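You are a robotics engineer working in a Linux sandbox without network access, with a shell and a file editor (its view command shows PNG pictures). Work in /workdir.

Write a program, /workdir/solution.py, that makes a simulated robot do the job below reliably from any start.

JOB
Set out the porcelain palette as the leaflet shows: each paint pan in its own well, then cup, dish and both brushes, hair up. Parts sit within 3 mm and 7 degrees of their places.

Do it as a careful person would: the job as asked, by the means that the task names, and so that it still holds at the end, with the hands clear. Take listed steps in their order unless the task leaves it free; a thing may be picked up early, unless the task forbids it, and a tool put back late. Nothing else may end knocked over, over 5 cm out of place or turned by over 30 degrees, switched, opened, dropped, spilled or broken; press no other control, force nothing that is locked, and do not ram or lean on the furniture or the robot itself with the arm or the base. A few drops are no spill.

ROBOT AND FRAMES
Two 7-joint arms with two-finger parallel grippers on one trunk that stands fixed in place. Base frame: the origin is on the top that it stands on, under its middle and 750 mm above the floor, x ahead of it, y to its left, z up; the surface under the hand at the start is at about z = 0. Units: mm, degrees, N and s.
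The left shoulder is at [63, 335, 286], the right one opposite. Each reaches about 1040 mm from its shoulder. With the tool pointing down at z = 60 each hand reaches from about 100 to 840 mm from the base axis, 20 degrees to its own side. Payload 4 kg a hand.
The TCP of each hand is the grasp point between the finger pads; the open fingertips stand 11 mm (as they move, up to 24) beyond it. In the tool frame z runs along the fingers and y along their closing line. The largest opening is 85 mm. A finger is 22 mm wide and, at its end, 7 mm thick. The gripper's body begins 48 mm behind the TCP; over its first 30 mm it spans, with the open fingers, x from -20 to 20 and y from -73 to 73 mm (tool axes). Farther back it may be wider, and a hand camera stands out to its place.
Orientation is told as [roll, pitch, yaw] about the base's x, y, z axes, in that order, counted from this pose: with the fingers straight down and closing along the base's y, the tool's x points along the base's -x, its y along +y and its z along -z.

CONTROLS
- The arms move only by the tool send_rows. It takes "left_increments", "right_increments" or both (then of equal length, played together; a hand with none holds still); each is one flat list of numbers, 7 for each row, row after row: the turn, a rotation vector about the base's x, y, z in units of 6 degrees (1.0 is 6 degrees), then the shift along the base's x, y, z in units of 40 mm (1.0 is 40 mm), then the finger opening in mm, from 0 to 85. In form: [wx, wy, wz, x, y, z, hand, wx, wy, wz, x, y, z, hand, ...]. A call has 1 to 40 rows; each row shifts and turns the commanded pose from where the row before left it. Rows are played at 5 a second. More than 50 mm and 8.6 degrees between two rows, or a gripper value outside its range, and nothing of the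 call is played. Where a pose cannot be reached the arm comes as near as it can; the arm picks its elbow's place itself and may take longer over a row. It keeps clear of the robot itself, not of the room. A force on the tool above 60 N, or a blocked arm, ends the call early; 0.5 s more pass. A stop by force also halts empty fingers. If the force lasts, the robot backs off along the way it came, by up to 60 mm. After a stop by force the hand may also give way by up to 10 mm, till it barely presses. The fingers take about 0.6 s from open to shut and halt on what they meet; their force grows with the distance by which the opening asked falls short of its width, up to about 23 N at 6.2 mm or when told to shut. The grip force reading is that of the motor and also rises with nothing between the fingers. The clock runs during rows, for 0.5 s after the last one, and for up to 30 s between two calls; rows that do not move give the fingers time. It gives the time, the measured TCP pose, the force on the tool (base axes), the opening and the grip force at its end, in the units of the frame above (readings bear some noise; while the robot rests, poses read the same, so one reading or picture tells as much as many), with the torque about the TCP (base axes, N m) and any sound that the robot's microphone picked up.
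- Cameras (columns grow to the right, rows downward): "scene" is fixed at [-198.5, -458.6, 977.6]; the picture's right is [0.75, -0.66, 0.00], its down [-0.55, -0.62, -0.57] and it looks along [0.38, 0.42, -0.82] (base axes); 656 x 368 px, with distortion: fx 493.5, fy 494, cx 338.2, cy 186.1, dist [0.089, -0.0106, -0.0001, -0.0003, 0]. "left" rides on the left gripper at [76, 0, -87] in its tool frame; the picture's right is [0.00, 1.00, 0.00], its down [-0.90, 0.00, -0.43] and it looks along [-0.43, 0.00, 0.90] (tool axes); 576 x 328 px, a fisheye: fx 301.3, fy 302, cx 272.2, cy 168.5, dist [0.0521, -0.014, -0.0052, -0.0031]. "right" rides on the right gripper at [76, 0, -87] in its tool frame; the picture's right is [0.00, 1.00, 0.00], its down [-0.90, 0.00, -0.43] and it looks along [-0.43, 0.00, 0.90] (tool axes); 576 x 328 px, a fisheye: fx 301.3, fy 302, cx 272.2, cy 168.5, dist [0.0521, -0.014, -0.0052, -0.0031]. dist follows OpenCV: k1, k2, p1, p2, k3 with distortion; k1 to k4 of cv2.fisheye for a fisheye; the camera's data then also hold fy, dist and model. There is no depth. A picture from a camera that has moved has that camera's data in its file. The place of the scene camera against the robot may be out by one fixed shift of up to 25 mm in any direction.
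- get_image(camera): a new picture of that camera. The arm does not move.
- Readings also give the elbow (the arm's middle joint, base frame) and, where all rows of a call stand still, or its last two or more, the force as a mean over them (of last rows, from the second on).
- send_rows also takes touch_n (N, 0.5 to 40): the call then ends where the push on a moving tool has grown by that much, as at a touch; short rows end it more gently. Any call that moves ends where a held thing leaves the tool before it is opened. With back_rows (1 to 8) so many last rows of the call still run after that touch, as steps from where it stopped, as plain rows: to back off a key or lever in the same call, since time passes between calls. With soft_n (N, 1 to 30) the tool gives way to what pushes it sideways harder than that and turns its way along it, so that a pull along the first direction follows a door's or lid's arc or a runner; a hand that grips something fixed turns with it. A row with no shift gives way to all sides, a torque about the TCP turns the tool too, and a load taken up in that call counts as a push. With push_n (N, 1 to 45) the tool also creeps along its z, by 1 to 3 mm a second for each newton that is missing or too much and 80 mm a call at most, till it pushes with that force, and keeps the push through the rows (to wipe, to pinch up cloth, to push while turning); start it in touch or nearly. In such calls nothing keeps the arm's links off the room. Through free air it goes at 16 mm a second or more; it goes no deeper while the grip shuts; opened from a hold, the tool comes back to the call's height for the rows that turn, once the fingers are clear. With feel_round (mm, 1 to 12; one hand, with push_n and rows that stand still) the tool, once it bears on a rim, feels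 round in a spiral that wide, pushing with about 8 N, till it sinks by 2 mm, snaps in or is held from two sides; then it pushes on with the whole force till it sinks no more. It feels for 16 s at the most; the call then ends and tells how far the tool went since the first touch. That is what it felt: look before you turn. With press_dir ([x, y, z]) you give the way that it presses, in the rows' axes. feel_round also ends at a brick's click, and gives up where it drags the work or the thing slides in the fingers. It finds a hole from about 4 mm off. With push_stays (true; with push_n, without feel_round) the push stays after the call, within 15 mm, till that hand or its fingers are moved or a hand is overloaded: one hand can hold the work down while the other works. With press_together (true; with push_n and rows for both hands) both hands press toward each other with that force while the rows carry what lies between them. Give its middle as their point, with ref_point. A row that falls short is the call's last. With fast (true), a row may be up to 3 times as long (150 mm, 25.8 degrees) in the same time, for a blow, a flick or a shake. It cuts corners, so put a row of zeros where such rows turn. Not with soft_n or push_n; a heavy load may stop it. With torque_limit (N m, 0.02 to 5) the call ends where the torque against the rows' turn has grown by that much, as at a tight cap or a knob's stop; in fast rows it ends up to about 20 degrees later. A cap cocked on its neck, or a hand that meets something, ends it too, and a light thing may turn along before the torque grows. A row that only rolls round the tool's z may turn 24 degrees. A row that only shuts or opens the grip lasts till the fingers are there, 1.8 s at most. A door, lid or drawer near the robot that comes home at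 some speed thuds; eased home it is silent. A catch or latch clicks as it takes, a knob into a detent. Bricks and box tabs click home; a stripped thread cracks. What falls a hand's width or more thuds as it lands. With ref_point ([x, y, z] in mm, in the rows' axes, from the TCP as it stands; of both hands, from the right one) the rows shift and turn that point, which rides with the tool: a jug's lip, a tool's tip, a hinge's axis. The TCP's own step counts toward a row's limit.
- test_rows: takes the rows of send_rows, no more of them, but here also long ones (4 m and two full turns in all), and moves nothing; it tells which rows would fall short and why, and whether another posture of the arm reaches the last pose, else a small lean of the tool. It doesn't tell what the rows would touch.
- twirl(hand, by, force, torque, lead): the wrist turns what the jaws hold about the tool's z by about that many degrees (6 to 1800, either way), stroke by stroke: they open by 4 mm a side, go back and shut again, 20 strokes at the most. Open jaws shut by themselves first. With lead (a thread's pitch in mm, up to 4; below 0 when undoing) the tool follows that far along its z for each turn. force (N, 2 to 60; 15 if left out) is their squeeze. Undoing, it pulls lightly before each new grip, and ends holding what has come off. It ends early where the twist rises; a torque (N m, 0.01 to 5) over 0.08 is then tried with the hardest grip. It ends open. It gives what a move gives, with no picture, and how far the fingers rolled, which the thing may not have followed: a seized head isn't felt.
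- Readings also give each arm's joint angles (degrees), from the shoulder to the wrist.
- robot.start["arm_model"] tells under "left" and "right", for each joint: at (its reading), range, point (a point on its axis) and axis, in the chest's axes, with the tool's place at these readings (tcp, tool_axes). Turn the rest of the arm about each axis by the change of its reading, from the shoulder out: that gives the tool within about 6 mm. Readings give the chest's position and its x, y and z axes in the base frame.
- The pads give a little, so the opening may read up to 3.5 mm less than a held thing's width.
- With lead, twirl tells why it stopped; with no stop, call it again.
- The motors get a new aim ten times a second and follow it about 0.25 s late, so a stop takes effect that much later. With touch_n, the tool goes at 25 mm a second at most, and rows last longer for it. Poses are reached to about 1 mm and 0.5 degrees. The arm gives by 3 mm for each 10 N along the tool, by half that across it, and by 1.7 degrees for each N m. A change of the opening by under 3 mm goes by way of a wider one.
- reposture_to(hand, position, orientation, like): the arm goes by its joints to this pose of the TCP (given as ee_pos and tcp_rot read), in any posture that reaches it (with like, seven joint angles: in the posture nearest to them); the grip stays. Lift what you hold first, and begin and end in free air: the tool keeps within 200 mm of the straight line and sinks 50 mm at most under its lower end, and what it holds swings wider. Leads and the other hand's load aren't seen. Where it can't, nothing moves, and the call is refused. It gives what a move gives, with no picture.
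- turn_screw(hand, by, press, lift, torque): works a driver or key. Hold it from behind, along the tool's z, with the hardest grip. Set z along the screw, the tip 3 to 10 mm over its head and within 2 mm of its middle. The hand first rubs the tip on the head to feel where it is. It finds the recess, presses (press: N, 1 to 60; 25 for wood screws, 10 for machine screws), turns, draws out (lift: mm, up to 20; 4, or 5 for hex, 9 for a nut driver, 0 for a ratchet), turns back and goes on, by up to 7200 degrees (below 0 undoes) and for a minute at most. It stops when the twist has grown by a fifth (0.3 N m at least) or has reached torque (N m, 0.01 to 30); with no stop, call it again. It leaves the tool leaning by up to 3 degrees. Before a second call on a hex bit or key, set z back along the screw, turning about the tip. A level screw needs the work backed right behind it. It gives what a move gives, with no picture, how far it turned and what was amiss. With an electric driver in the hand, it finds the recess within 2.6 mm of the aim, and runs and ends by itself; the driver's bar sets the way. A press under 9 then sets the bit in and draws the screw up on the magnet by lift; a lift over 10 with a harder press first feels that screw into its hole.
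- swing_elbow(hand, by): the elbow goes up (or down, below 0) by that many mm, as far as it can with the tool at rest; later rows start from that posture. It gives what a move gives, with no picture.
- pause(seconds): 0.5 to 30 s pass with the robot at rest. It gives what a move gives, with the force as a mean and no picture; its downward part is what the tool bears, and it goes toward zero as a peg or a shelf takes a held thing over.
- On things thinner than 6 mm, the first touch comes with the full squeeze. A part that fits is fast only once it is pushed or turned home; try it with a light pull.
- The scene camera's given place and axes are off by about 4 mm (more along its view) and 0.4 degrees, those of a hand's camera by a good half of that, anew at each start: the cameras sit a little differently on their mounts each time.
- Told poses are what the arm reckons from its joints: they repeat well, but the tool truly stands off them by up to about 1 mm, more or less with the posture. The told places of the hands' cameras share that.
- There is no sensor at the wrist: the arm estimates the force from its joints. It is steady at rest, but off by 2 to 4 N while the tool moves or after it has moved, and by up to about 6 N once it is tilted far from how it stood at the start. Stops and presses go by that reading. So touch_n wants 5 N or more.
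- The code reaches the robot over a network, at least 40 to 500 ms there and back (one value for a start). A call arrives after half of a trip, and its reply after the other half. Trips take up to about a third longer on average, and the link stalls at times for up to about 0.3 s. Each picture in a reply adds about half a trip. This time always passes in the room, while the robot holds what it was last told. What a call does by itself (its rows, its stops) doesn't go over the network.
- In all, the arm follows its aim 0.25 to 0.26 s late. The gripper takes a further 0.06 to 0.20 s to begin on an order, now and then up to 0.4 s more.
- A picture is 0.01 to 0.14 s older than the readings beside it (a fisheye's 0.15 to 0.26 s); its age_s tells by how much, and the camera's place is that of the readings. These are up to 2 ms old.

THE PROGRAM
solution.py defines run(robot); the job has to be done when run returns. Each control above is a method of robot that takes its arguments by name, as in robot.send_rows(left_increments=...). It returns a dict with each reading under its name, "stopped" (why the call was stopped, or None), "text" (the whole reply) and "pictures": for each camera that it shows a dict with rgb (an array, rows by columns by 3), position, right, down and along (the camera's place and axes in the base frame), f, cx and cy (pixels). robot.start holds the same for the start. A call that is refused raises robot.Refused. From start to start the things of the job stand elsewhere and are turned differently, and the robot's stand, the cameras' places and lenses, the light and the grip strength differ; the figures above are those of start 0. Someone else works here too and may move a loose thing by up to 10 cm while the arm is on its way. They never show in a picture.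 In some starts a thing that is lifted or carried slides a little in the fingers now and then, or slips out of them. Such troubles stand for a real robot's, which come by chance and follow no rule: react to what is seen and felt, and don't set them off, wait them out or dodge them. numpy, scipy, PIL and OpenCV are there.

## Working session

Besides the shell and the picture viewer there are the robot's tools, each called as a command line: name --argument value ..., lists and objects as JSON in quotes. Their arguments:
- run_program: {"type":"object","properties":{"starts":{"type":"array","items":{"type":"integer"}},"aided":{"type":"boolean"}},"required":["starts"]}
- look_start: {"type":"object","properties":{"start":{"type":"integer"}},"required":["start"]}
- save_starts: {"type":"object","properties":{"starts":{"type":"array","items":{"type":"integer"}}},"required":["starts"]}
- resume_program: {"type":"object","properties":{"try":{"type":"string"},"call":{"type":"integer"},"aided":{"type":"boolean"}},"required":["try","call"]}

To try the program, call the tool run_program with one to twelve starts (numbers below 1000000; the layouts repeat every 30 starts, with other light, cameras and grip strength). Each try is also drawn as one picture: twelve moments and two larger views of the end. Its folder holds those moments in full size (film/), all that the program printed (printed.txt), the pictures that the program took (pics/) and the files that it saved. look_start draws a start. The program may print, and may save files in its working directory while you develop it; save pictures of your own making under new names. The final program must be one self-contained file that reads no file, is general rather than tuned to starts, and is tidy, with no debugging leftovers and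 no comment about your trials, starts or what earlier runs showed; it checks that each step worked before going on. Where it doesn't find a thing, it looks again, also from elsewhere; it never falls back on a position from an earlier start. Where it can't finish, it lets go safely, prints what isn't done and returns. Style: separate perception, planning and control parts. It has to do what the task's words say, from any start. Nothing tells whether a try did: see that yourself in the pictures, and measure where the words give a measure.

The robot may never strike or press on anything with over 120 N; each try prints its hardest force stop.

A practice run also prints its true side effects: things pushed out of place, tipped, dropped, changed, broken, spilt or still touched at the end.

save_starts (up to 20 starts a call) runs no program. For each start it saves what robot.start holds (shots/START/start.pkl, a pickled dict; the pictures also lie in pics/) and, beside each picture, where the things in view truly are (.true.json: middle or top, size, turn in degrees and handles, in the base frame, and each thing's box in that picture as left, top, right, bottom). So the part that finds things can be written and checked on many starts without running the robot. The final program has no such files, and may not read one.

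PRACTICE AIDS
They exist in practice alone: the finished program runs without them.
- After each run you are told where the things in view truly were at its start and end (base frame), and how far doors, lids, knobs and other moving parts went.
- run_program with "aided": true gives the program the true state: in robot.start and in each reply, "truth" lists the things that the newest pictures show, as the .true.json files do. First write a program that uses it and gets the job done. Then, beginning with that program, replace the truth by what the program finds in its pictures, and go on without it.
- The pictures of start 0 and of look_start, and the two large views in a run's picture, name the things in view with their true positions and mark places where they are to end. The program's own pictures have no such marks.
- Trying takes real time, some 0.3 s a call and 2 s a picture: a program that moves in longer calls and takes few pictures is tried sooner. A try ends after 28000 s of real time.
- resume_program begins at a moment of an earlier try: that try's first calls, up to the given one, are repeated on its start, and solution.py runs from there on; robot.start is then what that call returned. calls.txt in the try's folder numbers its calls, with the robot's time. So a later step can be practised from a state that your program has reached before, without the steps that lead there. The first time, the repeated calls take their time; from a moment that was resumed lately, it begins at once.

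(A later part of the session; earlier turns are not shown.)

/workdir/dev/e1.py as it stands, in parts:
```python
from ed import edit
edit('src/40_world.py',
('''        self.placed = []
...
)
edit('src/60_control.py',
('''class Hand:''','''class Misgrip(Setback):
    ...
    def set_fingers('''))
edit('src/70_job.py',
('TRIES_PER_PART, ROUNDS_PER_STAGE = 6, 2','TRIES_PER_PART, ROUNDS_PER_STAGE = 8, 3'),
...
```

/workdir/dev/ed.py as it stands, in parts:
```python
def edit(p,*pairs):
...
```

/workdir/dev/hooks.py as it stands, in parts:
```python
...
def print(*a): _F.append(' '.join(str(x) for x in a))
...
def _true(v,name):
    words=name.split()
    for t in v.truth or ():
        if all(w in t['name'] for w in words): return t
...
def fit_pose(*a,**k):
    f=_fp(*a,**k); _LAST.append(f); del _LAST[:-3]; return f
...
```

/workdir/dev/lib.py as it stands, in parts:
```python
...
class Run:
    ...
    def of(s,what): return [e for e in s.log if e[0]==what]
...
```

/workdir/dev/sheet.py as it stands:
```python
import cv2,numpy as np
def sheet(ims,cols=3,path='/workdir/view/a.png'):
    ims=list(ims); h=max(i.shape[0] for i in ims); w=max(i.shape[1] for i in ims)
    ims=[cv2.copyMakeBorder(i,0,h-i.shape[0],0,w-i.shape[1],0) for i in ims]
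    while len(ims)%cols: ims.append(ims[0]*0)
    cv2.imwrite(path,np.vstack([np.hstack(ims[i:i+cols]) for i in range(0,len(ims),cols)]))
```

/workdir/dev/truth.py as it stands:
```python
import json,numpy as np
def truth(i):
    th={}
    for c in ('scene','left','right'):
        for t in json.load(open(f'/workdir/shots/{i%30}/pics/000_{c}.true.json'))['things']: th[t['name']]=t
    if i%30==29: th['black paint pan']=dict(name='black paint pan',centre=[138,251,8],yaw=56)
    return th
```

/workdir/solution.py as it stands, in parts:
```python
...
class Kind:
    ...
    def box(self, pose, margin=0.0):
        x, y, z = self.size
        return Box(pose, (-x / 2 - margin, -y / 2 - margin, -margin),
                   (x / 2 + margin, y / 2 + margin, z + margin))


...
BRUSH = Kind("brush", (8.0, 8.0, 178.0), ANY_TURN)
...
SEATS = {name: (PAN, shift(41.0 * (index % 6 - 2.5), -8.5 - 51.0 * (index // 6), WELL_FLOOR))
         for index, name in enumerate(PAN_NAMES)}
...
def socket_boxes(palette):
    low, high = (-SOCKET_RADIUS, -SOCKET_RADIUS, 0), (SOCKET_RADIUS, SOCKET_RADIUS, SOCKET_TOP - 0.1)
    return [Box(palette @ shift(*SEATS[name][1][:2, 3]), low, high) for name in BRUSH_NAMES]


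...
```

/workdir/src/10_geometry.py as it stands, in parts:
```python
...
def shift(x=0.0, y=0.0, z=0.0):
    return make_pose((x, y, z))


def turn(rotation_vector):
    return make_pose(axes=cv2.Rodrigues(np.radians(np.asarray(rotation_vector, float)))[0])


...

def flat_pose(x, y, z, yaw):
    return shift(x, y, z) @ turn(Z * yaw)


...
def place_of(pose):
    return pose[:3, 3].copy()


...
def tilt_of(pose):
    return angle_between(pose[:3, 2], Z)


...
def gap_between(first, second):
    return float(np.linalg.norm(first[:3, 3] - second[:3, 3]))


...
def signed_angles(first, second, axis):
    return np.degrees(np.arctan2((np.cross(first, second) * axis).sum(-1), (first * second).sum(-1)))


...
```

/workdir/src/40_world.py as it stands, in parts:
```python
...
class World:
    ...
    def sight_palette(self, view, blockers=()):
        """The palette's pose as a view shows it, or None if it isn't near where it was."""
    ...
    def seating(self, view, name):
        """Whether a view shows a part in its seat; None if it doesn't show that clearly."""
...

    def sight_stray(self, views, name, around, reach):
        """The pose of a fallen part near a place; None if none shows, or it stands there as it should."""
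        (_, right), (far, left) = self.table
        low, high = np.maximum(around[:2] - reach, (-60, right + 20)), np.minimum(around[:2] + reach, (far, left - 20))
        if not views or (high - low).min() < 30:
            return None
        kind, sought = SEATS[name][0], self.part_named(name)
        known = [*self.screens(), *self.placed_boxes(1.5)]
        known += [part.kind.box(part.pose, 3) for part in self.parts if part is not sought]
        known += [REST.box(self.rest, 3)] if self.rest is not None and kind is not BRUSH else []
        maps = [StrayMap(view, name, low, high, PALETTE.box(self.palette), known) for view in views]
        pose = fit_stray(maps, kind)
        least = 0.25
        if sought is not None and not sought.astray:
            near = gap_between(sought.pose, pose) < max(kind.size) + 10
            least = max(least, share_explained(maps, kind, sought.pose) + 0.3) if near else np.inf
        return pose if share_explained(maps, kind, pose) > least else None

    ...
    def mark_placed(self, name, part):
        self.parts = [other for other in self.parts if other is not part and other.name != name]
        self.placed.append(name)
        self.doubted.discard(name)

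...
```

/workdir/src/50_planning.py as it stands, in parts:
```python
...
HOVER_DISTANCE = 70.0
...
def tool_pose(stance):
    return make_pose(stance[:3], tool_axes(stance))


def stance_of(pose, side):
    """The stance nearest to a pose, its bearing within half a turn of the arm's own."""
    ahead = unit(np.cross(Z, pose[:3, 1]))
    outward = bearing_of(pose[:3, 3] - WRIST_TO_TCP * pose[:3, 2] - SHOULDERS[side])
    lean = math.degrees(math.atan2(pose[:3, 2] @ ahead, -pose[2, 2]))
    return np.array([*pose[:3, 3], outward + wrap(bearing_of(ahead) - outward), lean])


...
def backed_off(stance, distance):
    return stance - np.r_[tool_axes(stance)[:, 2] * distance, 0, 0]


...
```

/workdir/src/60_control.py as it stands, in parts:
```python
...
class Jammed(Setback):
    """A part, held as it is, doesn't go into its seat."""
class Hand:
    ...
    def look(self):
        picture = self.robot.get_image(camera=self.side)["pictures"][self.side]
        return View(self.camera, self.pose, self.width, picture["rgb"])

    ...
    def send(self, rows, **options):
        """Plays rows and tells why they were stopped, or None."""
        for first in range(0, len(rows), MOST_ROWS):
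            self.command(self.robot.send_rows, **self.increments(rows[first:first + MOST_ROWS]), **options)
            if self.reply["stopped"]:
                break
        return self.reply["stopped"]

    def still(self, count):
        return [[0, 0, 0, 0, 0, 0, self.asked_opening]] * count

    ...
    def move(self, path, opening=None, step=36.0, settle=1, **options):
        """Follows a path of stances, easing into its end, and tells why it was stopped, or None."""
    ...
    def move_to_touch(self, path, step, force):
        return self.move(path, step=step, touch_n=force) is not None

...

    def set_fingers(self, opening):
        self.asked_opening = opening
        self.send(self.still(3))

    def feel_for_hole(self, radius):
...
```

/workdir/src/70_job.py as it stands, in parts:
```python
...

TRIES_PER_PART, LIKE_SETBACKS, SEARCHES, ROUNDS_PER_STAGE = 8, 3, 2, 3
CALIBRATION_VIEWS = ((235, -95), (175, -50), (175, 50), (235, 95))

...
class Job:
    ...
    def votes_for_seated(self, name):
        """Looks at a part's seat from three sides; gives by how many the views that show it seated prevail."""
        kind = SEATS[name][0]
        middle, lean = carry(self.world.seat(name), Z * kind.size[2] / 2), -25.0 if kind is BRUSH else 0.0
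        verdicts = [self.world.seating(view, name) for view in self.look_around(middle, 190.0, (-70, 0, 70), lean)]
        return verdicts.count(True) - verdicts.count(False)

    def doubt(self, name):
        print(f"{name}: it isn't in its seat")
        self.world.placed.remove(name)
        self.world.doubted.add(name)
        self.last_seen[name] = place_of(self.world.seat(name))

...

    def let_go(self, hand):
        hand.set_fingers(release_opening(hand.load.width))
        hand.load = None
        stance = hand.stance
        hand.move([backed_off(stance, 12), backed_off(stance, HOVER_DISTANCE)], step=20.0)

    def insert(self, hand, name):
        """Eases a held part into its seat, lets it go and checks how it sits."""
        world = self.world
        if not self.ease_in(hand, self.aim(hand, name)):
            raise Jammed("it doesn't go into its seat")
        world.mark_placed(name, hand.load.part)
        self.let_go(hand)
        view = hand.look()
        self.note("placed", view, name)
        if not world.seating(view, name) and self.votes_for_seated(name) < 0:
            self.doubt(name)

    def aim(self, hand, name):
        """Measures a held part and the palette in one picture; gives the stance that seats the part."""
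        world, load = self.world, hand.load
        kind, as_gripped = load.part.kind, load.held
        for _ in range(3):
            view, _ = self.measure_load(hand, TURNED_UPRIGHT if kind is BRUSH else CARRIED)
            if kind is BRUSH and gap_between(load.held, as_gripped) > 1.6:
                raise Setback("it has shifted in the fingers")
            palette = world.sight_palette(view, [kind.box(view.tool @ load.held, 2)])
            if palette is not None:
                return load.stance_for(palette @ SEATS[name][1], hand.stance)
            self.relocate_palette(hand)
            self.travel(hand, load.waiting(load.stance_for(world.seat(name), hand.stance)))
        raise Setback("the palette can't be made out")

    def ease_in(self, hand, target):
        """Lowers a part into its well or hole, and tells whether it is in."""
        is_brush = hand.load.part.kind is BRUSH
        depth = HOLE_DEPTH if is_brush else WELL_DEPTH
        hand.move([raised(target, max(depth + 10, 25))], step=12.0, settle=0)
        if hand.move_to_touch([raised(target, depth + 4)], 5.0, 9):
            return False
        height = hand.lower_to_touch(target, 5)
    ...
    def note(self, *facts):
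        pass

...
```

```bash
cd /workdir; cat src/50_planning.py; cat dev/hooks.py
```

```text
# ----------------------------------------------------------------------------
# Planning
# ----------------------------------------------------------------------------
# The fingers always close along a level line, so five numbers, a stance, give the tool's pose:
# x, y and z of the TCP, the bearing of the camera's side, and the lean of the fingers toward it.

HOVER_DISTANCE = 70.0
LIFT = 52.0  # clears all that stands on the table
WAITING_HEIGHTS = {PAN: LIFT, CUP: LIFT, DISH: 66.0, BRUSH: 54.0}
BRUSH_GRIP_AT = 65.0
GRIP_HEIGHTS = {PAN: 7.5, DISH: 9.0, CUP: 28.0}


def tool_axes(stances):
    bearing, lean = np.radians(np.asarray(stances, float)[..., 3:]).T
    ahead = np.stack([np.cos(bearing), np.sin(bearing), 0 * bearing], -1)
    cosine, sine = np.cos(lean)[..., None], np.sin(lean)[..., None]
    return np.stack([cosine * ahead + sine * Z, np.cross(ahead, Z), sine * ahead - cosine * Z], -1)


def tool_pose(stance):
    return make_pose(stance[:3], tool_axes(stance))


def stance_of(pose, side):
    """The stance nearest to a pose, its bearing within half a turn of the arm's own."""
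    ahead = unit(np.cross(Z, pose[:3, 1]))
    outward = bearing_of(pose[:3, 3] - WRIST_TO_TCP * pose[:3, 2] - SHOULDERS[side])
    lean = math.degrees(math.atan2(pose[:3, 2] @ ahead, -pose[2, 2]))
    return np.array([*pose[:3, 3], outward + wrap(bearing_of(ahead) - outward), lean])


def raised(stance, height):
    return stance + np.array([0, 0, height, 0, 0])


def backed_off(stance, distance):
    return stance - np.r_[tool_axes(stance)[:, 2] * distance, 0, 0]


def stance_with_camera_over(point, height, bearing, lean):
    """A stance from which the hand's camera, at a height over a point, has it in the middle of its picture."""
    axes = tool_axes([0, 0, 0, bearing, lean])
    sight = axes @ (-0.36, 0, 0.93)
    return np.r_[point + sight * height / sight[2] - axes @ (76, 0, -87), bearing, lean]


def parking_stance(side):
    return np.array([340.0, SIDES[side] * 320.0, 500.0, 0.0, 0.0])


def survey_stances(side):
    """Stances from which one hand's camera sees its half of the table."""
    mirror = (1, SIDES[side], 1, SIDES[side], 1)
    return np.array([(330, 325, 330, 10, 0), (500, 320, 330, 0, 0), (480, 60, 330, -20, 0),
                     (320, 100, 330, -40, 0), (330, 260, 330, 80, 0)], float) * mirror


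def search_points(table, first):
    """Points to look at for a lost part: round a likely place, then all over the table."""
    (_, right), (far, left) = table
    points = [np.array([x, y, 0]) for x in np.arange(120, far - 80, 170) for y in np.arange(right + 120, left, 190)]
    if first is None:
        return sorted(points, key=lambda point: point[1])
    return [first * (1, 1, 0)] * 3 + sorted(points, key=lambda point: np.linalg.norm(point - first))


def in_steps(stances, length, angle):
    """A path cut into steps of at most that length and angle, without its first stance."""
    steps = []
    for start, end in zip(stances, stances[1:]):
        change = end - start
        count = math.ceil(max(np.linalg.norm(change[:3]) / length, np.linalg.norm(change[3:]) / angle, 1e-6))
        steps += [start + change * step / count for step in range(1, count + 1)]
    return np.array(steps)


def arm_posture(side, stances):
    """The wrist, and the elbow when it stands upright, for each stance."""
    wrist = stances[:, :3] - WRIST_TO_TCP * tool_axes(stances)[:, :, 2]
    span = np.linalg.norm(wrist - SHOULDERS[side], axis=1, keepdims=True)
    toward = (wrist - SHOULDERS[side]) / span
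    along = np.minimum((span ** 2 + UPPER_ARM ** 2 - FOREARM ** 2) / (2 * span), UPPER_ARM)
    upward = unit(Z - toward * toward[:, 2:])
    return wrist, SHOULDERS[side] + toward * along + upward * np.sqrt(UPPER_ARM ** 2 - along ** 2)


def strain(side, stances):
    """How near each stance takes the arm to its limits: 0 is at ease, over 1 is out of range."""
    stances = np.atleast_2d(stances)
    wrist, elbow = arm_posture(side, stances)
    _, closing, fingers = tool_axes(stances).transpose(2, 0, 1)
    reach, forearm = wrist - SHOULDERS[side], unit(wrist - elbow)
    span = np.linalg.norm(reach, axis=1)
    outward = signed_angles(X, reach * (1, 1, 0), Z)
    hinge = unit(np.cross(forearm, fingers))
    bend = signed_angles(forearm, fingers, hinge)
    forearm_roll = signed_angles(unit(np.cross(Z, reach)), hinge, forearm)
    hand_roll = signed_angles(hinge, -closing, fingers)
    return np.max([0 * span, (320 - span) / 58, (span - 640) / 75, (bend - 92) / 20,
                   (np.abs(hand_roll) * np.minimum(bend / 25, 1) - 115) / 50,
                   (np.abs(wrap(forearm_roll + hand_roll)) - 90) / 55,
                   (np.abs(stances[:, 3] - outward) - 90) / 60, (np.abs(outward) - 90) / 30], 0)


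def hand_balls(opening):
    """Balls (x, y, z, radius) that fill the hand and its camera up to the wrist, in the tool's frame."""
    tip, gap = fingertip(opening), opening / 2
    finger = [(x, gap + 3.5, tip - back, 3.5) for x in (-7.5, 0, 7.5) for back in (3.5, 11, 19)]
    finger += [(x, gap + out, tip - back, radius) for x in (-5, 5)
               for out, back, radius in ((6, 29, 9), (13, 45, 15), (19, 62, 20))]
    finger.append((0, 28 + gap / 3, -72, 28))
    body = [(0, 0, -85, 42), (0, 0, -125, 48), (45, 0, -112, 30), (80, 0, -97, 34), (42, 0, -165, 46)]
    body += [(0, 0, -back, 52) for back in (170, 215, 260, WRIST_TO_TCP)]
    return np.array(finger + [(x, -y, z, radius) for x, y, z, radius in finger] + body)


def load_balls(kind, held):
    """Points all over a held thing, as balls without size."""
    x, y, z = kind.size
    spans = [np.linspace(low, high, math.ceil((high - low) / 20) + 1)
             for low, high in ((-x / 2, x / 2), (-y / 2, y / 2), (0, z))]
    points = carry(held, list(itertools.product(*spans)))
    return np.c_[points, np.zeros(len(points))]


@dataclass(eq=False)
class Grasp:
    """A hand on a part: its stance, the width between the pads, and the part's pose in the tool."""
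    part: Part
    side: str
    stance: np.ndarray
    width: float
    held: np.ndarray
    cost: float
    opening: float

    @property
    def hover(self):
        return backed_off(self.stance, HOVER_DISTANCE)

    @property
    def balls(self):
        return np.r_[hand_balls(self.width), load_balls(self.part.kind, self.held)]

    def waiting(self, release):
        """The stance over a release at which the part is clear of the palette and is looked at."""
        pose = tool_pose(release) @ self.held
        above = raised(release, max(WAITING_HEIGHTS[self.part.kind] - pose[2, 3], 30))
        return backed_off(above, 60) if self.part.kind is BRUSH and tilt_of(pose) < 25 else above

    def upright_lean(self):
        """The hand's lean at which the part stands upright."""
        return math.degrees(math.atan2(self.held[0, 2], -self.held[2, 2]))

    def righting(self):
        """The lean at which to let a fallen part go, and its cost; None if no lean helps.

        The part is to come to rest as it should, or else on a face a quarter turn nearer to that.
        """
        lean = self.stance[4]
        to_go, cost = wrap(self.upright_lean() - lean), self.cost
        if self.part.kind is BRUSH or abs(to_go) > 110:
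            to_go -= math.copysign(90, to_go)
            cost += 3 * (self.width < max(self.part.kind.size[:2]))
        reached = float(np.clip(lean + to_go, -30, 50))
        short = abs(lean + to_go - reached)
        if short > 26 or abs(self.held[1, 2]) > 0.7:
            return None
        return reached, cost + (reached / 35) ** 2 + (short / 10) ** 2

    def is_like(self, other):
        return self.side == other.side and np.abs(self.stance - other.stance).max() < 6

    def tool_for_upright(self, goal, bearing):
        """The tool's pose, at a bearing, that stands the part upright at a goal."""
        axes = tool_axes([0, 0, 0, bearing, self.upright_lean()])
        return make_pose(place_of(goal) - axes @ place_of(self.held), axes)

    def stance_for(self, goal, now):
        """The stance near the present one that puts the part at a goal."""
        kind = self.part.kind
        if kind is BRUSH and goal[2, 2] > 0.9:
            return stance_of(self.tool_for_upright(goal, now[3]), self.side)
        turns = {CUP: [yaw_of(inverse(goal) @ tool_pose(now) @ self.held)], BRUSH: [0]}.get(kind, kind.same_at)
        poses = [goal @ turn(Z * angle) @ inverse(self.held) for angle in turns]
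        stance = min((stance_of(pose, self.side) for pose in poses), key=lambda stance: abs(stance[3] - now[3]))
        stance[:3] += place_of(goal) - place_of(tool_pose(stance) @ self.held)
        return stance


@dataclass
class Move:
    """A part's way from a grasp to a release, either in its seat or at a halt on the table."""
    grasp: Grasp
    release: np.ndarray
    course: list
    seats: bool


def centred(held, kind):
    """A part's pose in the tool once the closing fingers have centred and squared it."""
    across = held[1, :3] * (1, 1, 0) if kind in (BRUSH, CUP) else np.round(held[1, :3])
    now = held[:3, :3] @ unit(across)
    grip = carry(held, Z * (BRUSH_GRIP_AT if kind is BRUSH else kind.size[2] / 2))
    square = turn(unit(np.cross(now, Y)) * angle_between(now, Y))
    return shift(grip[0], 0, grip[2]) @ square @ shift(*-grip) @ held


def grip_stance(point, corner_height, bearing, lean, width):
    """The stance that has the pads on a point, with their lowest corner at a height."""
    axes = tool_axes([0, 0, 0, bearing, lean])
    tip = np.r_[point[:2], corner_height + FINGER_WIDTH / 2 * abs(axes[2, 0])]
    tip += unit(np.cross(Z, axes[:, 1])) * np.clip(lean / 5, -6, 6)
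    return np.r_[tip - axes[:, 2] * fingertip(width), bearing, lean]


def ways_to_grip(part, for_table):
    """Stances, widths and costs of the ways to grip a part, to seat it or to set it on the table."""
    if part.astray:
        yield from ways_to_grip_stray(part)
        return
    if part.kind is BRUSH:
        point, hair = carry(part.pose, Z * BRUSH_GRIP_AT), bearing_of(part.pose[:3, 2])
        corner = max(point[2] - (3.0 if for_table else 9.5), 1.2)
        for (bearing, sign), lean in itertools.product(((hair, -1), (hair + 180, 1)), (30, 22, 38, 45)):
            yield (grip_stance(point, corner, bearing, sign * lean, BRUSH.size[0]), BRUSH.size[0],
                   abs(lean - 30) / 30 + (sign > 0))
        return
    corner = part.pose[2, 3] + (GRIP_HEIGHTS[part.kind] if not for_table or part.kind is CUP else 2.5)
    leans = (0, 10, -10, 20, -20) + ((25, -25, 30, -30, 35, -35, 40, -40, 50) if for_table else ())
    for quarter, lean in itertools.product(np.arange(0, 4, 1 / 3 if part.kind is CUP else 1), leans):
        width = part.kind.size[1 - int(quarter) % 2]
        stance = grip_stance(place_of(part.pose), corner, yaw_of(part.pose) + 90 * quarter, lean, width)
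        yield stance, width, (lean / 15) ** 2 + 0.5 * (width > min(part.kind.size[:2]))


def ways_to_grip_stray(part):
    """The same for a part in any pose: the fingers close across walls that stand about plumb."""
    kind, axes = part.kind, part.pose[:3, :3].T
    points, heights, lines = [part.middle()], (-5.5, -0.5, 3.0), zip(axes, kind.size)
    if kind is CUP:
        lines = [(unit(np.cross(axes[2], Z + 0.1 * side)), kind.size[0]) for side in (X, Y, -X, -Y)]
    elif kind is BRUSH:
        points, heights = carry(part.pose, np.outer((85, 110, 60, 35, 15), Z)), (-5.5, -4.0, -2.5, -1.0)
        lines = [(unit(np.cross(axes[2], Z)), kind.size[0])]
    for (line, width), point, sign, above in itertools.product(lines, points, (1, -1), heights):
        cost = 6 * abs(line[2]) + above / 6 + np.linalg.norm(point - part.middle()) / 50
        for lean in (0, 15, -15, 25, -25, -32, 40, 50) if abs(line[2]) < 0.45 else ():
            stance = grip_stance(point, point[2] + above, bearing_of(np.cross(Z, sign * line)), lean, width)
            yield stance, width, cost + (lean / 35) ** 2


class Planner:
    """Chooses grasps, releases and routes for one part among the present obstacles."""

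    def __init__(self, world, part=None):
        self.world, self.part = world, part
        boxes = world.obstacles(apart_from=part)
        self.middles = np.array([box.pose[:3, 3] for box in boxes])
        self.axes = np.array([box.pose[:3, :3] for box in boxes])
        self.halves = np.array([box.half for box in boxes])
        self.paddings = np.array([[box.padding] for box in boxes])

    def distances(self, points):
        """How far each point is from the nearest obstacle."""
        excess = np.abs((points.reshape(1, -1, 3) - self.middles[:, None]) @ self.axes) - self.halves[:, None]
        return (np.linalg.norm(np.maximum(excess, 0), axis=2) - self.paddings).min(0).reshape(points.shape[:-1])

    def clearance(self, stances, balls):
        stances = np.atleast_2d(stances)
        points = stances[:, None, :3] + balls[:, :3] @ tool_axes(stances).transpose(0, 2, 1)
        return float((self.distances(points) - balls[:, 3]).min())

    def can_slide(self, side, stance, opening):
        """Whether the open hand can go to and from a stance along its fingers."""
        way = np.array([backed_off(stance, distance) for distance in (0, 8, 20, 40, HOVER_DISTANCE)])
        return strain(side, way).max() <= 1 and self.clearance(way, hand_balls(opening)) > 0.8

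    def grasps(self, part, stances_now, for_table=False):
        """The grasps that the arms can make, the easiest first."""
        found = []
        for (stance, width, cost), side in itertools.product(ways_to_grip(part, for_table), SIDES):
            pose = tool_pose(stance)
            stance = stance_of(pose, side)
            effort = strain(side, stance)[0]
            if effort > 1:
                continue
            for narrowing, gap in enumerate((11, 7, 4.5)):
                if self.can_slide(side, stance, width + 2 * gap):
                    change = np.abs(backed_off(stance, HOVER_DISTANCE) - stances_now[side])
                    cost += 1.5 * effort ** 2 + 0.4 * narrowing ** 2 + 0.6 * min(change.sum() / 60, 1)
                    found.append(Grasp(part, side, stance, width, inverse(pose) @ part.pose, cost, width + 2 * gap))
                    break
        return sorted(found, key=lambda grasp: grasp.cost)

    def releases(self, grasp, goal):
        """Costs and stances at which a grasp can let its part go at a goal, the easiest first."""
        kind = grasp.part.kind
        if kind is BRUSH and goal[2, 2] > 0.9:
            poses = [grasp.tool_for_upright(goal, bearing) for bearing in ANY_TURN]
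        else:
            turns = (0,) if kind is BRUSH else kind.same_at
            poses = [goal @ turn(Z * angle) @ inverse(grasp.held) for angle in turns]
        stances = np.array([stance_of(pose, grasp.side) for pose in poses])
        efforts = strain(grasp.side, stances)
        costs = 1.5 * efforts ** 2 + np.abs(stances[:, 3] - grasp.stance[3]) / 200
        for index in np.argsort(costs):
            stance = stances[index]
            if (efforts[index] <= 1 and strain(grasp.side, grasp.waiting(stance))[0] <= 1
                    and self.can_slide(grasp.side, stance, release_opening(grasp.width))):
                yield costs[index], stance

    def transfers(self, grasps, goal):
        """Pairs of a grasp and a release that take a part to a goal, the easiest first."""
        found = []
        for grasp in grasps:
            if len(found) >= 3 and grasp.cost > min(cost for cost, _, _ in found):
                break
            found += [(grasp.cost + cost, grasp, stance)
                      for cost, stance in itertools.islice(self.releases(grasp, goal), 2)]
        return [(grasp, stance) for _, grasp, stance in sorted(found, key=lambda entry: entry[0])]

    def next_move(self, seat, stances_now, refused):
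        """The easiest move that seats the part, or else one to a halt on the table; or None."""
        def grasps(for_table):
            return [grasp for grasp in self.grasps(self.part, stances_now, for_table)
                    if not any(grasp.is_like(other) for other in refused)]

        if self.part.astray:
            return self.righting_move(grasps(True), stances_now)
        for grasp, release in self.transfers(grasps(False), seat):
            if course := self.course(grasp, release):
                return Move(grasp, release, course, seats=True)
        choice = grasps(True)[:6]
        for spot in itertools.islice(self.free_spots(self.part.kind, (self.part.pose + seat)[:3, 3] / 2), 300):
            for grasp, release in self.transfers(choice, spot)[:1]:
                if (self.transfers(self.grasps(replace(self.part, pose=spot), stances_now), seat)
                        and (course := self.course(grasp, release))):
                    return Move(grasp, release, course, seats=False)
        return None

    def righting_move(self, grasps, stances_now):
        """A move that turns a fallen part the right way up, or else takes it to where that can be done; or None."""
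        for grasp in sorted(filter(Grasp.righting, grasps), key=lambda grasp: grasp.righting()[1])[:12]:
            if move := next(self.moves_to_table(grasp, grasp.righting()[0]), None):
                return move
        will_topple = np.abs(self.part.pose[2, :3]).max() < 0.93
        for grasp in grasps[:4]:
            for move in itertools.islice(self.moves_to_table(grasp, grasp.stance[4]), 40):
                moved = replace(self.part, pose=tool_pose(move.release) @ grasp.held)
                if will_topple or any(map(Grasp.righting, self.grasps(moved, stances_now, True))):
                    return move
        return None

    def moves_to_table(self, grasp, lean):
        """Moves that let a part go on open table with the hand at a lean, the nearest first."""
        points = self.free_points(max(self.part.kind.size) / 2 + 40, (self.part.middle() + (340, 0, 0)) / 2)
        height = 1.5 - (grasp.balls[:, :3] @ tool_axes([0, 0, 0, 0, lean])[2] - grasp.balls[:, 3]).min()
        for point, turned in itertools.product(points[:30], (0, 30, -30, 60, -60, 100, -100)):
            release = stance_of(tool_pose(np.r_[point[:2], height, grasp.stance[3] + turned, lean]), grasp.side)
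            if (strain(grasp.side, [release, grasp.waiting(release)]).max() < 0.9
                    and self.can_slide(grasp.side, release, release_opening(grasp.width))
                    and self.clearance(release, grasp.balls) > 1 and (course := self.course(grasp, release))):
                yield Move(grasp, release, course, seats=False)

    def course(self, grasp, release):
        """All stances from a grasp's hover to the retreat from a release, or None if there is no route."""
        lifted = raised(grasp.stance, LIFT)
        route = next(self.routes(grasp.side, lifted, grasp.waiting(release), grasp.balls), None)
        return route and [grasp.stance, lifted, *route, raised(release, 30), release,
                          backed_off(release, HOVER_DISTANCE)]

    def free_points(self, room, near):
        """Points on the table with that much room round them, the nearest first."""
        step, height = 7.5, 6.0
        grid = level_grid((0, -600), (700, 601), step, height)
        free = ndimage.distance_transform_edt(self.distances(grid) > height - 0.1) * step > room
        points = grid[::4, ::4][free[::4, ::4]]
        points = points[(np.abs(points[:, :2] - (340, 0)) <= (160, 400)).all(1)]
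        return points[np.argsort(np.linalg.norm(points[:, :2] - near[:2], axis=1))]

    def free_spots(self, kind, near):
        """Poses on open table where a part could wait, the nearest first."""
        for point in self.free_points(max(kind.size) / 2 + 30, near):
            for yaw in range(0, 360 if kind is BRUSH else 180, 180 if kind is CUP else 30):
                flat = flat_pose(*point[:2], 0, yaw)
                yield lying(flat, BRUSH.size[0] / 2) if kind is BRUSH else flat

    def viewpoints(self, side, point, height, spin, best_lean=5.0):
        """Stances from which a hand's camera looks at a point, with its wrist turned by about spin."""
        options, toward_middle = [], unit(np.r_[(380, SHOULDERS[side][1] / 2) - point[:2], 0])
        for bearing, lean, higher, inward in itertools.product(range(0, 360, 20), range(-30, 31, 15), (0, 70), (0, 70)):
            aim = point + inward * toward_middle
            stance = stance_of(tool_pose(stance_with_camera_over(aim, height + higher, bearing, lean)), side)
            turned = stance[3] - bearing_of(stance[:3] - SHOULDERS[side])
            options.append((abs(turned - spin) / 40 + abs(lean - best_lean) / 25 + higher / 70 + inward / 50, stance))
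        efforts = strain(side, np.array([stance for _, stance in options]))
        for index in np.argsort([cost for cost, _ in options] + efforts):
            stance = options[index][1]
            if efforts[index] < 0.9 and self.clearance(stance, hand_balls(FULL_OPENING)) > 20:
                yield stance

    def routes(self, side, start, goal, balls):
        """Clear paths from one stance to another: straight up, across, maybe by a waypoint, and down."""
        waypoints = [None] + list(level_grid((180, -360), (540, 361), 80.0, 0).reshape(-1, 3)[:, :2])
        ways = []
        for rise, waypoint in itertools.product((0, 30, 70, 130, 200), waypoints):
            floor = min(start[2], goal[2]) + rise
            across = [raised(stance, max(floor - stance[2], 0)) for stance in (start, goal)]
            if waypoint is not None:
                first, second = (np.linalg.norm(stance[:2] - waypoint) for stance in across)
                middle = across[0] + (across[1] - across[0]) * first / (first + second + 1e-6)
                across.insert(1, np.r_[waypoint, middle[2:]])
            length = np.linalg.norm(np.diff(across, axis=0)[:, :3], axis=1).sum()
            ways.append((length + 3 * rise + 30 * (waypoint is not None), across))
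        limit = max(1.05, strain(side, start)[0] + 0.05)
        room = min(7.0, self.clearance([raised(start, 100), raised(goal, 100)], balls) - 2)
        for _, across in sorted(ways, key=lambda way: way[0]):
            path = [start, *across, goal]
            if (strain(side, in_steps(path, 30, 15)).max() <= limit
                    and self.clearance(in_steps([across[0], *across], 60, 25), balls) > room
                    and self.clearance(in_steps(across, 12, 6), balls) > room):
                yield path[1:]


def aim_after_touch(target, eye, pose, kind, excess):
    """The target corrected for a part that met the rim so much higher than expected.

    A picture tells the direction of a part well and its distance badly, so the part truly is
    that much lower along the line of sight.
    """
    sight = carry(pose, Z * kind.size[2]) - eye
    return target + np.r_[sight / sight[2] * np.clip(excess, -2, 2), 0, 0]


def release_opening(width):
    return width + 9



# ---- dev hooks
import pickle as _pk, time as _time, traceback as _tb
_LOG=[]; _STATE={'n':0,'t':0}; _F=[]
np.set_printoptions(suppress=True,precision=2,linewidth=220)
_print=print
def print(*a): _F.append(' '.join(str(x) for x in a))
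def _six(a,b):
    d=inverse(a)@b; return np.r_[d[:3,3],Rotation.from_matrix(d[:3,:3]).as_rotvec(degrees=True)]
def _true(v,name):
    words=name.split()
    for t in v.truth or ():
        if all(w in t['name'] for w in words): return t
def _look2(self):
    r=self.robot.get_image(camera=self.side); _STATE['n']+=1
    v=View(self.camera,self.pose,self.width,r["pictures"][self.side]['rgb']); v.n=_STATE['n']; v.truth=r.get('truth'); v.side=self.side
    _LOG.append(('look',v.n,self.side,self.width,self.pose,self.camera.mount.copy(),v.truth,_STATE.get('name')))
    for t in v.truth or ():
        o=_POS.get(t['name']); _POS[t['name']]=t
        if o and np.linalg.norm(np.subtract(o['centre'],t['centre']))>4 and not all(w in t['name'] for w in _STATE.get('carried','-').split()): print('   MOVED pic',v.n,t['name'],o['centre'],o['yaw'],'->',t['centre'],t['yaw'],t['tilt'])
    return v
_POS={}
Hand.look=_look2
_send=Hand.send
def _send2(self,rows,**o):
    s=_send(self,rows,**o); _STATE['t']=self.reply['time_s']
    if s and (('touch_n' not in o and 'push_n' not in o) or 'as much as was asked' not in s and 'sank' not in s): print('   STOP',self.side,_STATE['t'],s,self.stance,self.width)
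    for k in self.reply:
        if 'sound' in k and self.reply[k]: print('   SOUND',_STATE['t'],self.reply[k])
    return s
Hand.send=_send2
def _cf2(self,path):
    class R:
        Refused=self.robot.Refused
        def test_rows(_,**k):
            t=real.test_rows(**k)
            if 'every row is in reach' not in t: print('   cannot follow',self.side,self.stance.round(),'to',np.round(path[-1]),len(path),np.round(self.reading('joint angles')),str(t.get('text',t))[:260].replace('\n',' '))
            return t
    real=self.robot; self.robot=R()
    try: return _cf(self,path)
    finally: self.robot=real
_cf=Hand.can_follow; Hand.can_follow=_cf2
_unw=Hand.unwind
def _unw2(self):
    j=np.round(self.reading('joint angles')); _unw(self); print('   unwind',self.side,j,np.round(self.reading('joint angles')))
Hand.unwind=_unw2
def _note(self,what,*f):
    if what=='held':
        v,hand,fit=f; load=hand.load; new=inverse(v.tool)@fit.pose; first=not hasattr(load,'seen'); _STATE['carried']=_STATE['name']; load.seen=1; what='gripped' if first else 'over seat'
        t=_true(v,_STATE['name']); k=load.part.kind
        tr='' if t is None else ('true-est',carry(inverse(v.tool),t['centre'])-carry(new,Z*k.size[2]/2),'tilt',t['tilt'])
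        print('  ',what,'pic',v.n,'w',hand.width,'d',(new-load.held)[:3,3],turn_between(load.held,new),fit.agreeing,fit.in_view,*tr)
        _LOG.append((what,v.n,k.name,load.held.copy(),new,self.world.palette.copy(),list(self.world.placed)))
    elif what=='placed':
        t=_true(f[0],f[1]); _STATE['carried']='-'; print('   placed pic',f[0].n,t and (carry(inverse(self.world.seat(f[1])),t['centre']),t['tilt']))
        _LOG.append((what,f[0].n,f[1],self.world.palette.copy(),list(self.world.placed)))
    elif what=='stray':
        vs,name,point,pose=f; t=next((t for v in vs if (t:=_true(v,name))),None); k=SEATS[name][0]
        print('   stray pics',[v.n for v in vs],pose is not None and (carry(pose,Z*k.size[2]/2),round(tilt_of(pose))),'share',_STATE.get('share'),'true',t and (t['centre'],t['tilt']))
        _LOG.append((what,[v.n for v in vs],name,point,pose,self.world.palette.copy(),list(self.world.placed),[(p.kind.name,p.pose,p.name,p.misfits,p.trust,p.astray) for p in self.world.parts],self.world.rest))
    elif what=='lost':
        print('   lost pic',f[0].n,f[1].stance,_true(f[0],_STATE['name']))
    else: print('  ',what,*[x[:70] if isinstance(x,str) else x for x in f])
Job.note=_note
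_pick=Job.pick_up
def _pick2(self,hand,grasp):
    print('   pick',hand.side,grasp.stance,grasp.opening,'pic',_STATE['n'],'j3',hand.reading('joint angles')[2]); _LOG.append(('pick',_STATE['n'],grasp.part.kind.name,grasp.part.pose.copy())); return _pick(self,hand,grasp)
Job.pick_up=_pick2
_so=Job.set_out
def _so2(self,name,*a):
    print(name,_STATE['t']); _STATE['name']=name; return _so(self,name,*a)
Job.set_out=_so2
_cc=Job.calibrate_camera
def _cc2(self,side):
    _cc(self,side); print('   cal',side,self.world.palette[:3,3],round(yaw_of(self.world.palette),2),self.hands[side].camera.mount[:3,3])
Job.calibrate_camera=_cc2
_fp=fit_pose; _LAST=[]
def fit_pose(*a,**k):
    f=_fp(*a,**k); _LAST.append(f); del _LAST[:-3]; return f
_sp=World.sight_palette
def _sp2(self,view,blockers=()):
    old=self.palette; p=_sp(self,view,blockers); a,b=_LAST[-2:]
    if not _STATE.get('quiet'): print('   pal',a.agreeing,a.in_view,b.agreeing,b.in_view,None if p is None else _six(old,p))
    return p
World.sight_palette=_sp2
_se=World.seating
def _se2(self,view,name):
    _STATE['quiet']=1; r=_se(self,view,name); _STATE['quiet']=0; f=_LAST[-1]; print('   seating',name,r,'pic',view.n,f.agreeing,f.in_view,_six(self.seat(name),f.pose)); return r
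World.seating=_se2
_fs=fit_stray
def fit_stray(maps,kind):
    p=_fs(maps,kind); s=float(share_explained(maps,kind,p)); _STATE['share']=round(s,2)
    if len(maps)==1: print('   glimpse pic',_STATE['n'],carry(p,Z*kind.size[2]/2),round(tilt_of(p)),round(s,2))
    return p
_rv=Job.review
def _rv2(self):
    print('review',_STATE['t']); _rv(self)
Job.review=_rv2
_run=run
def run(robot):
    jobs=[]; init=Job.__init__
    def init2(self,r): init(self,r); jobs.append(self)
    Job.__init__=init2
    try: _run(robot)
    except BaseException: print(_tb.format_exc()); _print('CRASH')
    w=jobs[0].world
    _pk.dump((_LOG,w and (w.table,w.leaflet,w.palette)),open('log.pkl','wb')); print('END',_STATE['t'],w and len(w.placed),'cpu',round(_time.process_time()))
    open('log.txt','w').write('\n'.join(_F)+'\n')
```

```bash
cd /workdir; cat dev/lib.py; cat dev/brief.py; cat dev/ed.py; ls runs | tail -20; ls runs/025_start35
```

```text
import glob,json,sys,time,pickle
sys.path.insert(0,'/workdir/dev')
exec(''.join(open(f).read() for f in sorted(glob.glob('/workdir/src/*.py'))),globals())
from truth import truth
from sheet import sheet
np.set_printoptions(suppress=True,precision=2,linewidth=200)
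TOLD=make_pose((76,0,-87),Rotation.from_matrix(np.array([[0,1,0],[-.9042,0,-.427],[-.427,0,.9042]]).T).as_matrix())
def pic(path):
    path=path.replace('.png',''); j=json.load(open(path+'.json')); j['rgb']=cv2.imread(path+'.png')[:,:,::-1].copy(); return j
def view(path,mount=None,opening=85,tool=None,camera=None):
    j=pic(path); told=Camera(j,np.eye(4)).mount
    if tool is None: tool=told@inverse(TOLD)
    if camera is None:
        camera=Camera(j,tool)
        if mount is not None: camera.mount=mount
    v=View(camera,tool,opening,j['rgb']); v.path=path; return v
def draw(v,pts=(),scale=1,im=None,col=(255,0,0)):
    if im is None: im=cv2.resize(v.rgb[:,:,::-1].astype(np.uint8),None,fx=scale,fy=scale,interpolation=cv2.INTER_CUBIC)
    if len(pts):
        for p in v.project(np.array(pts).reshape(-1,3)): cv2.circle(im,tuple(int(round(a*16)) for a in (p+.5)*scale-.5),10,col,-1,16,4)
    return im
def box_points(b,n=25):
    P=[]
    for ax in range(3):
        for s in itertools.product((1,-1),(1,-1)):
            for t in np.linspace(-1,1,n):
                q=list(s); q.insert(ax,t); P.append(np.array(q)*b.half)
    return carry(b.pose,P)
def outline_points(v,kind,pose,filled=()):
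    sh=partial(palette_shape,filled) if kind is PALETTE else SHAPES[kind]
    return carry(pose,visible_edges(v,sh,pose,())[0][:,0])
class Run:
    def __init__(s,d):
        d='/workdir/runs/'+d; s.d=d; s.log,s.room=pickle.load(open(d+'/log.pkl','rb'))
        s.files=[f for f in sorted(glob.glob(d+'/pics/*.png'),key=lambda f:int(f.split('/')[-1].split('_')[0])) if '/000_' not in f and 'scene' not in f]
        s.looks={e[1]:e for e in s.log if e[0]=='look'}
        s.err={e[2]:e[5] for e in s.looks.values()}
    def view(s,n):
        e=s.looks[n]; v=view(s.files[n-1],s.err[e[2]].copy(),e[3],e[4]); v.truth=e[6]; v.name=e[7]; v.side=e[2]; v.n=n; return v
    def of(s,what): return [e for e in s.log if e[0]==what]
KINDS={k.name:k for k in (PAN,CUP,DISH,BRUSH)}
def crop(v,point,size,scale,sets):
    im=None
    for pts,col in sets: im=draw(v,pts,scale,im,col)
    if im is None: im=draw(v,(),scale)
    c=(v.project(np.array(point))*scale).astype(int); h=int(size*scale/2); im=cv2.copyMakeBorder(im,h,h,h,h,0)
    return im[max(c[1],0):max(c[1],0)+2*h,max(c[0],0):max(c[0],0)+2*h].copy()
def six(a,b):
    d=inverse(a)@b; return np.r_[d[:3,3],Rotation.from_matrix(d[:3,:3]).as_rotvec(degrees=True)]
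def world_at(r,e):
    W=World(*r.room); W.palette=e[5]; W.placed=list(e[6]); W.parts=[Part(KINDS[k],p,n,100,t,m,a) for k,p,n,m,t,a in e[7]]; W.rest=e[8]; return W
import sys,glob,re
for d in sorted(glob.glob(f'/workdir/runs/{sys.argv[1]}_start*'),key=lambda d:int(d.split('start')[1])):
    L=open(d+'/log.txt').read().splitlines(); out=[]
    felt=sum(l.startswith('   felt') for l in L); touch=sum(l.startswith('   touch') for l in L)
    L=[l for l in L if 'as much as was asked' not in l]
    for i,l in enumerate(L):
        if l.startswith('Traceback'): out+=[x.strip()[:110] for x in L[i:] if 'solution.py' not in x and '^^' not in x and '~~' not in x][-7:-2]; break
        if re.match(r'[a-z ]+: ',l) and not l.startswith(' ') or any(k in l for k in ('STOP','SOUND','MOVED','Giving','Not parked','Not done','INJECT','stray pics')) or re.match(r'   seating .* (False|None)',l): out.append(l.strip()[:170])
    short=[]
    for o in out:
        if short and short[-1][0]==o: short[-1][1]+=1
        else: short.append([o,1])
    print(d.split('/')[-1],L[-1],f'felt {felt}/{touch}'); [print('    ',o,f'x{n}' if n>1 else '') for o,n in short]
def edit(p,*pairs):
    p='/workdir/'+p; s=open(p).read()
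    for a,b in pairs:
        if isinstance(a,tuple):
            i=s.index(a[0]); j=s.index(a[1],i) if a[1] else len(s); s=s[:i]+b+s[j:]
        else:
            assert s.count(a)==1,(p,a,s.count(a)); s=s.replace(a,b)
    open(p,'w').write(s)
023_start93
023_start95
023_start96
024_start82
025_start30
025_start31
025_start32
025_start34
025_start35
025_start37
025_start38
025_start39
025_start40
025_start42
025_start43
025_start44
026_start35
027_start35
028_start35
029_start35
calls.txt
film
film.png
log.pkl
log.txt
pics
printed.txt
solution.py
```

```bash
cd /workdir; cat > dev/t_x.py <<'E'
from lib import *
import os
for d in sorted(glob.glob('/workdir/runs/01[45]_start*')+glob.glob('/workdir/runs/02[35]_start*')):
    r=Run(os.path.basename(d))
    e=[e for e in r.of('placed') if e[2]=='red brush'][-1]
    s=[]
    for n in sorted(r.looks):
        if n>=e[1]:
            t=[t for t in r.looks[n][6] or () if 'red mop' in t['name']]
            s.append(t[0]['tilt'] if t else '-')
    print(os.path.basename(d),s)
E
cd dev; python3 t_x.py
```

```text
014_start60 [2, 2, 2, 2, 2, 2]
014_start61 [0, 0, 0, 0, 0, 0]
014_start62 [0, 0, 0, 0, 0, 0, 0, 0, 0]
014_start63 [2, 2, 2, 2, 2, 2, 2, 2, 2]
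014_start64 [0, 0, 0, 0, 0, 0, 0, 0, 0, 0, 0, 0, 0, 0, 0, 0, 0, 0]
014_start65 [0, 0, 0, 0, 0, 0]
014_start66 [0, 0, 0, 0, 0, 0, 0, 0, 0, 0, 0, 0, 0, 0, 0, 0, 0, 0, 0, 0, 0, 0, 0, 0]
014_start67 [0, 0, 0, 0, 0, 0, 0, 0, 0]
014_start68 [0, 0, 0, 0, 0, 0]
014_start69 [2, 2, 2, 2, 2, 2]
014_start70 [1, 1, 1, 1, 0, 0, 0, 0, 0, 0, 0, 0, 0, 0, 0]
014_start71 [2, 2, 2, 2, 2, 2]
015_start72 [0, 0, 0, 0, 0, 0, 0, 0, 0, 0, 0]
015_start73 [2, 2, 2, 2, 2, 2, 2, 2, 2, 2, 2, 2, 2, 2]
015_start74 [0, 0, 0, 0, 0, 0]
015_start75 [0, 0, 0, 0, 0, 0]
015_start76 [0, 0, 0, 0, 0, 0]
015_start77 [0, 0, 0, 0, 0, 0]
015_start78 [0, 0, 0, 0, 0, 0, 0, 0, 0, 0, 0, 0, 0, 0, 0]
015_start79 [2, 2, 2, 2, 2, 2]
015_start80 [0, 0, 0, 0, 0, 0]
015_start81 [0, 0, 0, 0, 0, 0]
015_start82 [0, 0, 0, 0, 0, 0]
015_start92 [0, 0, 0, 0, 0, 0]
023_start82 [1, 1, 1, 1, 1, 1, 1, 0, 0, 0]
023_start93 [2, 2, 2, 2, 2, 2, 2]
023_start95 [0, 0, 0, 0, 0, 0, 0]
023_start96 [0, 0, 0, 0, 0, 0, 0, 0, 0, 0, 0, 0, 0]
025_start30 [0, 0, 0, 0, 0, 0, 0]
025_start31 [0, 0, 0, 0, 0, 0, 0]
025_start32 [0, 0, 0, 0, 0, 0, 0]
025_start34 [2, 2, 2, 2, 2, 2, 2, 2, 2, 2, 2, 2, 2, 2, 2, 2]
025_start35 [2, 2, 2, 2, 2, 2, 2, 2, 2, 2]
025_start37 [0, 0, 0, 0, 0, 0, 0, 0, 0, 0]
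025_start38 [0, 0, 0, 0, 0, 0, 0]
025_start39 [2, 2, 2, 2, 2, 2, 2, 2, 2, 2, 2, 2, 2]
025_start40 [0, 0, 0, 0, 0, 0, 0, 0, 0]
025_start42 [2, 2, 2, 2, 2, 2, 2, 2, 2, 2, 2, 2]
025_start43 [2, 2, 2, 2, 2, 2, 2, 2, 2, 2, 2, 2]
025_start44 [2, 2, 2, 2, 2, 2, 2]
```

```bash
cd /workdir/dev; python3 - <<'E'
from ed import edit
edit('src/40_world.py',
('''    def sight_stray(self, views''','''    def sight_brush(self, view, name):
        """The pose of a brush in its hole, where it may have tipped against the rim; None if the palette has gone."""
        palette = self.sight_palette(view, [BRUSH.box(self.seat(name), 2.0)])
        if palette is None:
            return None
        seat, blockers = palette @ SEATS[name][1], socket_boxes(palette)
        fits = [fit_pose(view, brush_shape, tipped(seat, place_of(seat), view.tool[:3, 1] * angle),
                         (0.5, 0.5, 0.2, 1.5, 1.5, 0.01), (10, 6, 4, 2.5), blockers) for angle in (0, -2.2, 2.2)]
        return max(fits, key=lambda fit: fit.agreeing).pose

    def sight_stray(self, views'''))
edit('src/10_geometry.py',
('''def flat_pose(''','''def tipped(pose, point, rotation_vector):
    """A pose turned about a point."""
    return shift(*point) @ turn(rotation_vector) @ shift(*-point) @ pose


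def flat_pose('''))
edit('src/50_planning.py',
('''def release_opening(''','''def tipped_like(stance, side, brush):
    """A stance that holds a brush plumb, tipped ahead or back about the brush's foot as far as the brush is."""
    tool = tool_pose(stance)
    closing = tool[:3, 1]
    return stance_of(tipped(tool, place_of(brush), closing * signed_angles(Z, brush[:3, 2], closing)), side)


def release_opening('''))
edit('src/60_control.py',
('''    def set_fingers(self, opening):
        self.asked_opening = opening
        self.send(self.still(3))
''','''    def set_fingers(self, opening, rows=3):
        self.asked_opening = opening
        self.send(self.still(rows))
'''))
edit('src/70_job.py',
('''TRIES_PER_PART, LIKE_SETBACKS, SEARCHES, ROUNDS_PER_STAGE = 8, 3, 2, 3
''','''TRIES_PER_PART, LIKE_SETBACKS, SEARCHES, ROUNDS_PER_STAGE, STRAIGHTENINGS = 8, 3, 2, 3, 5
PLUMB_WITHIN = 1.0
'''),
(('    def let_go(self, hand):','    def aim(self'),'''    def let_go(self, hand):
        """Opens the fingers and backs off. A brush is first left to come to rest between the pads."""
        if hand.load.part.kind is BRUSH:
            hand.set_fingers(hand.load.width + 1.5, rows=8)
        hand.set_fingers(release_opening(hand.load.width))
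        hand.load = None
        stance = hand.stance
        hand.move([backed_off(stance, 12), backed_off(stance, HOVER_DISTANCE)], step=20.0)

    def insert(self, hand, name):
        """Eases a held part into its seat, lets it go and checks how it sits."""
        world, load = self.world, hand.load
        if not self.ease_in(hand, self.aim(hand, name)):
            raise Jammed("it doesn't go into its seat")
        world.mark_placed(name, load.part)
        load.stance = hand.stance
        self.let_go(hand)
        view = hand.look()
        for _ in range(STRAIGHTENINGS if load.part.kind is BRUSH else 0):
            if not self.straighten(hand, load, world.sight_brush(view, name)):
                break
            view = hand.look()
        self.note("placed", view, name)
        if not world.seating(view, name) and self.votes_for_seated(name) < 0:
            self.doubt(name)

    def straighten(self, hand, grasp, pose):
        """Takes hold again of a brush that has tipped in its hole and sets it plumb; tells whether it had to."""
        self.note("lean", pose is not None and (tilt_of(pose), gap_between(pose, tool_pose(grasp.stance) @ grasp.held)), hand.look())
        if pose is None or tilt_of(pose) < PLUMB_WITHIN or gap_between(pose, tool_pose(grasp.stance) @ grasp.held) > 4:
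            return False
        stance = tipped_like(grasp.stance, hand.side, pose)
        if not hand.move_to_touch([backed_off(stance, 25), stance], 5.0, 9):
            hand.set_fingers(0.0)
            hand.move([grasp.stance], step=4.0)
        hand.load = grasp
        self.let_go(hand)
        return True

'''))
edit('dev/hooks.py',
('''    elif what=='lost':''','''    elif what=='lean':
        t=_true(f[1],_STATE['name']); print('   LEAN',_STATE['name'],f[0] and np.round(f[0],2),'true',t and t['tilt'])
    elif what=='lost':'''))
edit('dev/brief.py',("'INJECT',","'INJECT','LEAN',"))
E
cd ..; python3 dev/build.py --dev; python3 dev/lint.py; grep -n "def signed_angles" -A2 solution.py; grep -n "" runs/025_start35/calls.txt | sed -n 340,380p | cut -c1-150
```

```text
2482 lines
long 2273 133 self.note("lean", pose is not None and (tilt_of(pose), gap_between(pos
long 2388 135 v=View(self.camera,self.pose,self.width,r["pictures"][self.side]['rgb'
long 2392 236 if o and np.linalg.norm(np.subtract(o['centre'],t['centre']))>4 and no
long 2399 177 if s and (('touch_n' not in o and 'push_n' not in o) or 'as much as wa
long 2409 222 if 'every row is in reach' not in t: print('   cannot follow',self.sid
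long 2417 127 j=np.round(self.reading('joint angles')); _unw(self); print('   unwind
long 2421 187 v,hand,fit=f; load=hand.load; new=inverse(v.tool)@fit.pose; first=not 
long 2423 121 tr='' if t is None else ('true-est',carry(inverse(v.tool),t['centre'])
long 2424 132 print('  ',what,'pic',v.n,'w',hand.width,'d',(new-load.held)[:3,3],tur
long 2427 148 t=_true(f[0],f[1]); _STATE['carried']='-'; print('   placed pic',f[0].
long 2431 183 print('   stray pics',[v.n for v in vs],pose is not None and (carry(po
long 2432 210 _LOG.append((what,[v.n for v in vs],name,point,pose,self.world.palette
long 2441 222 print('   pick',hand.side,grasp.stance,grasp.opening,'pic',_STATE['n']
long 2449 137 _cc(self,side); print('   cal',side,self.world.palette[:3,3],round(yaw
long 2457 124 if not _STATE.get('quiet'): print('   pal',a.agreeing,a.in_view,b.agre
long 2462 177 _STATE['quiet']=1; r=_se(self,view,name); _STATE['quiet']=0; f=_LAST[-
long 2481 157 _pk.dump((_LOG,w and (w.table,w.leaflet,w.palette)),open('log.pkl','wb
unused local _cf2 Refused
unused attr seen 2421
undefined set()
97:def signed_angles(first, second, axis):
98-    return np.degrees(np.arctan2((np.cross(first, second) * axis).sum(-1), (first * second).sum(-1)))
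99-
340:340 639.9 s send_rows
341:341 642.8 s send_rows
342:342 644.7 s send_rows
343:343 645.1 s get_image
344:344 647.2 s send_rows
345:345 647.6 s test_rows
346:346 651.9 s send_rows
347:347 652.3 s get_image
348:348 654.3 s send_rows
349:349 656.0 s send_rows
350:350 658.7 s send_rows
351:351 660.4 s send_rows
352:352 662.5 s send_rows
353:353 662.9 s get_image
354:354 663.6 s test_rows
355:355 668.3 s send_rows
356:356 668.8 s get_image
357:357 669.4 s test_rows
358:358 673.9 s send_rows
359:359 674.3 s get_image
360:360 677.3 s test_rows
361:361 681.6 s send_rows
362:362 682.0 s get_image
363:363 683.1 s test_rows
364:364 685.8 s send_rows
365:365 687.1 s send_rows
366:366 690.0 s send_rows
367:367 691.9 s send_rows
368:368 692.3 s get_image
369:369 694.4 s send_rows
370:370 694.8 s test_rows
371:371 700.5 s send_rows
372:372 700.9 s get_image
373:373 703.3 s send_rows
374:374 704.8 s send_rows
375:375 709.9 s send_rows
376:376 711.6 s send_rows
377:377 713.7 s send_rows
378:378 714.1 s get_image
379:379 715.1 s test_rows
380:380 720.2 s send_rows
```

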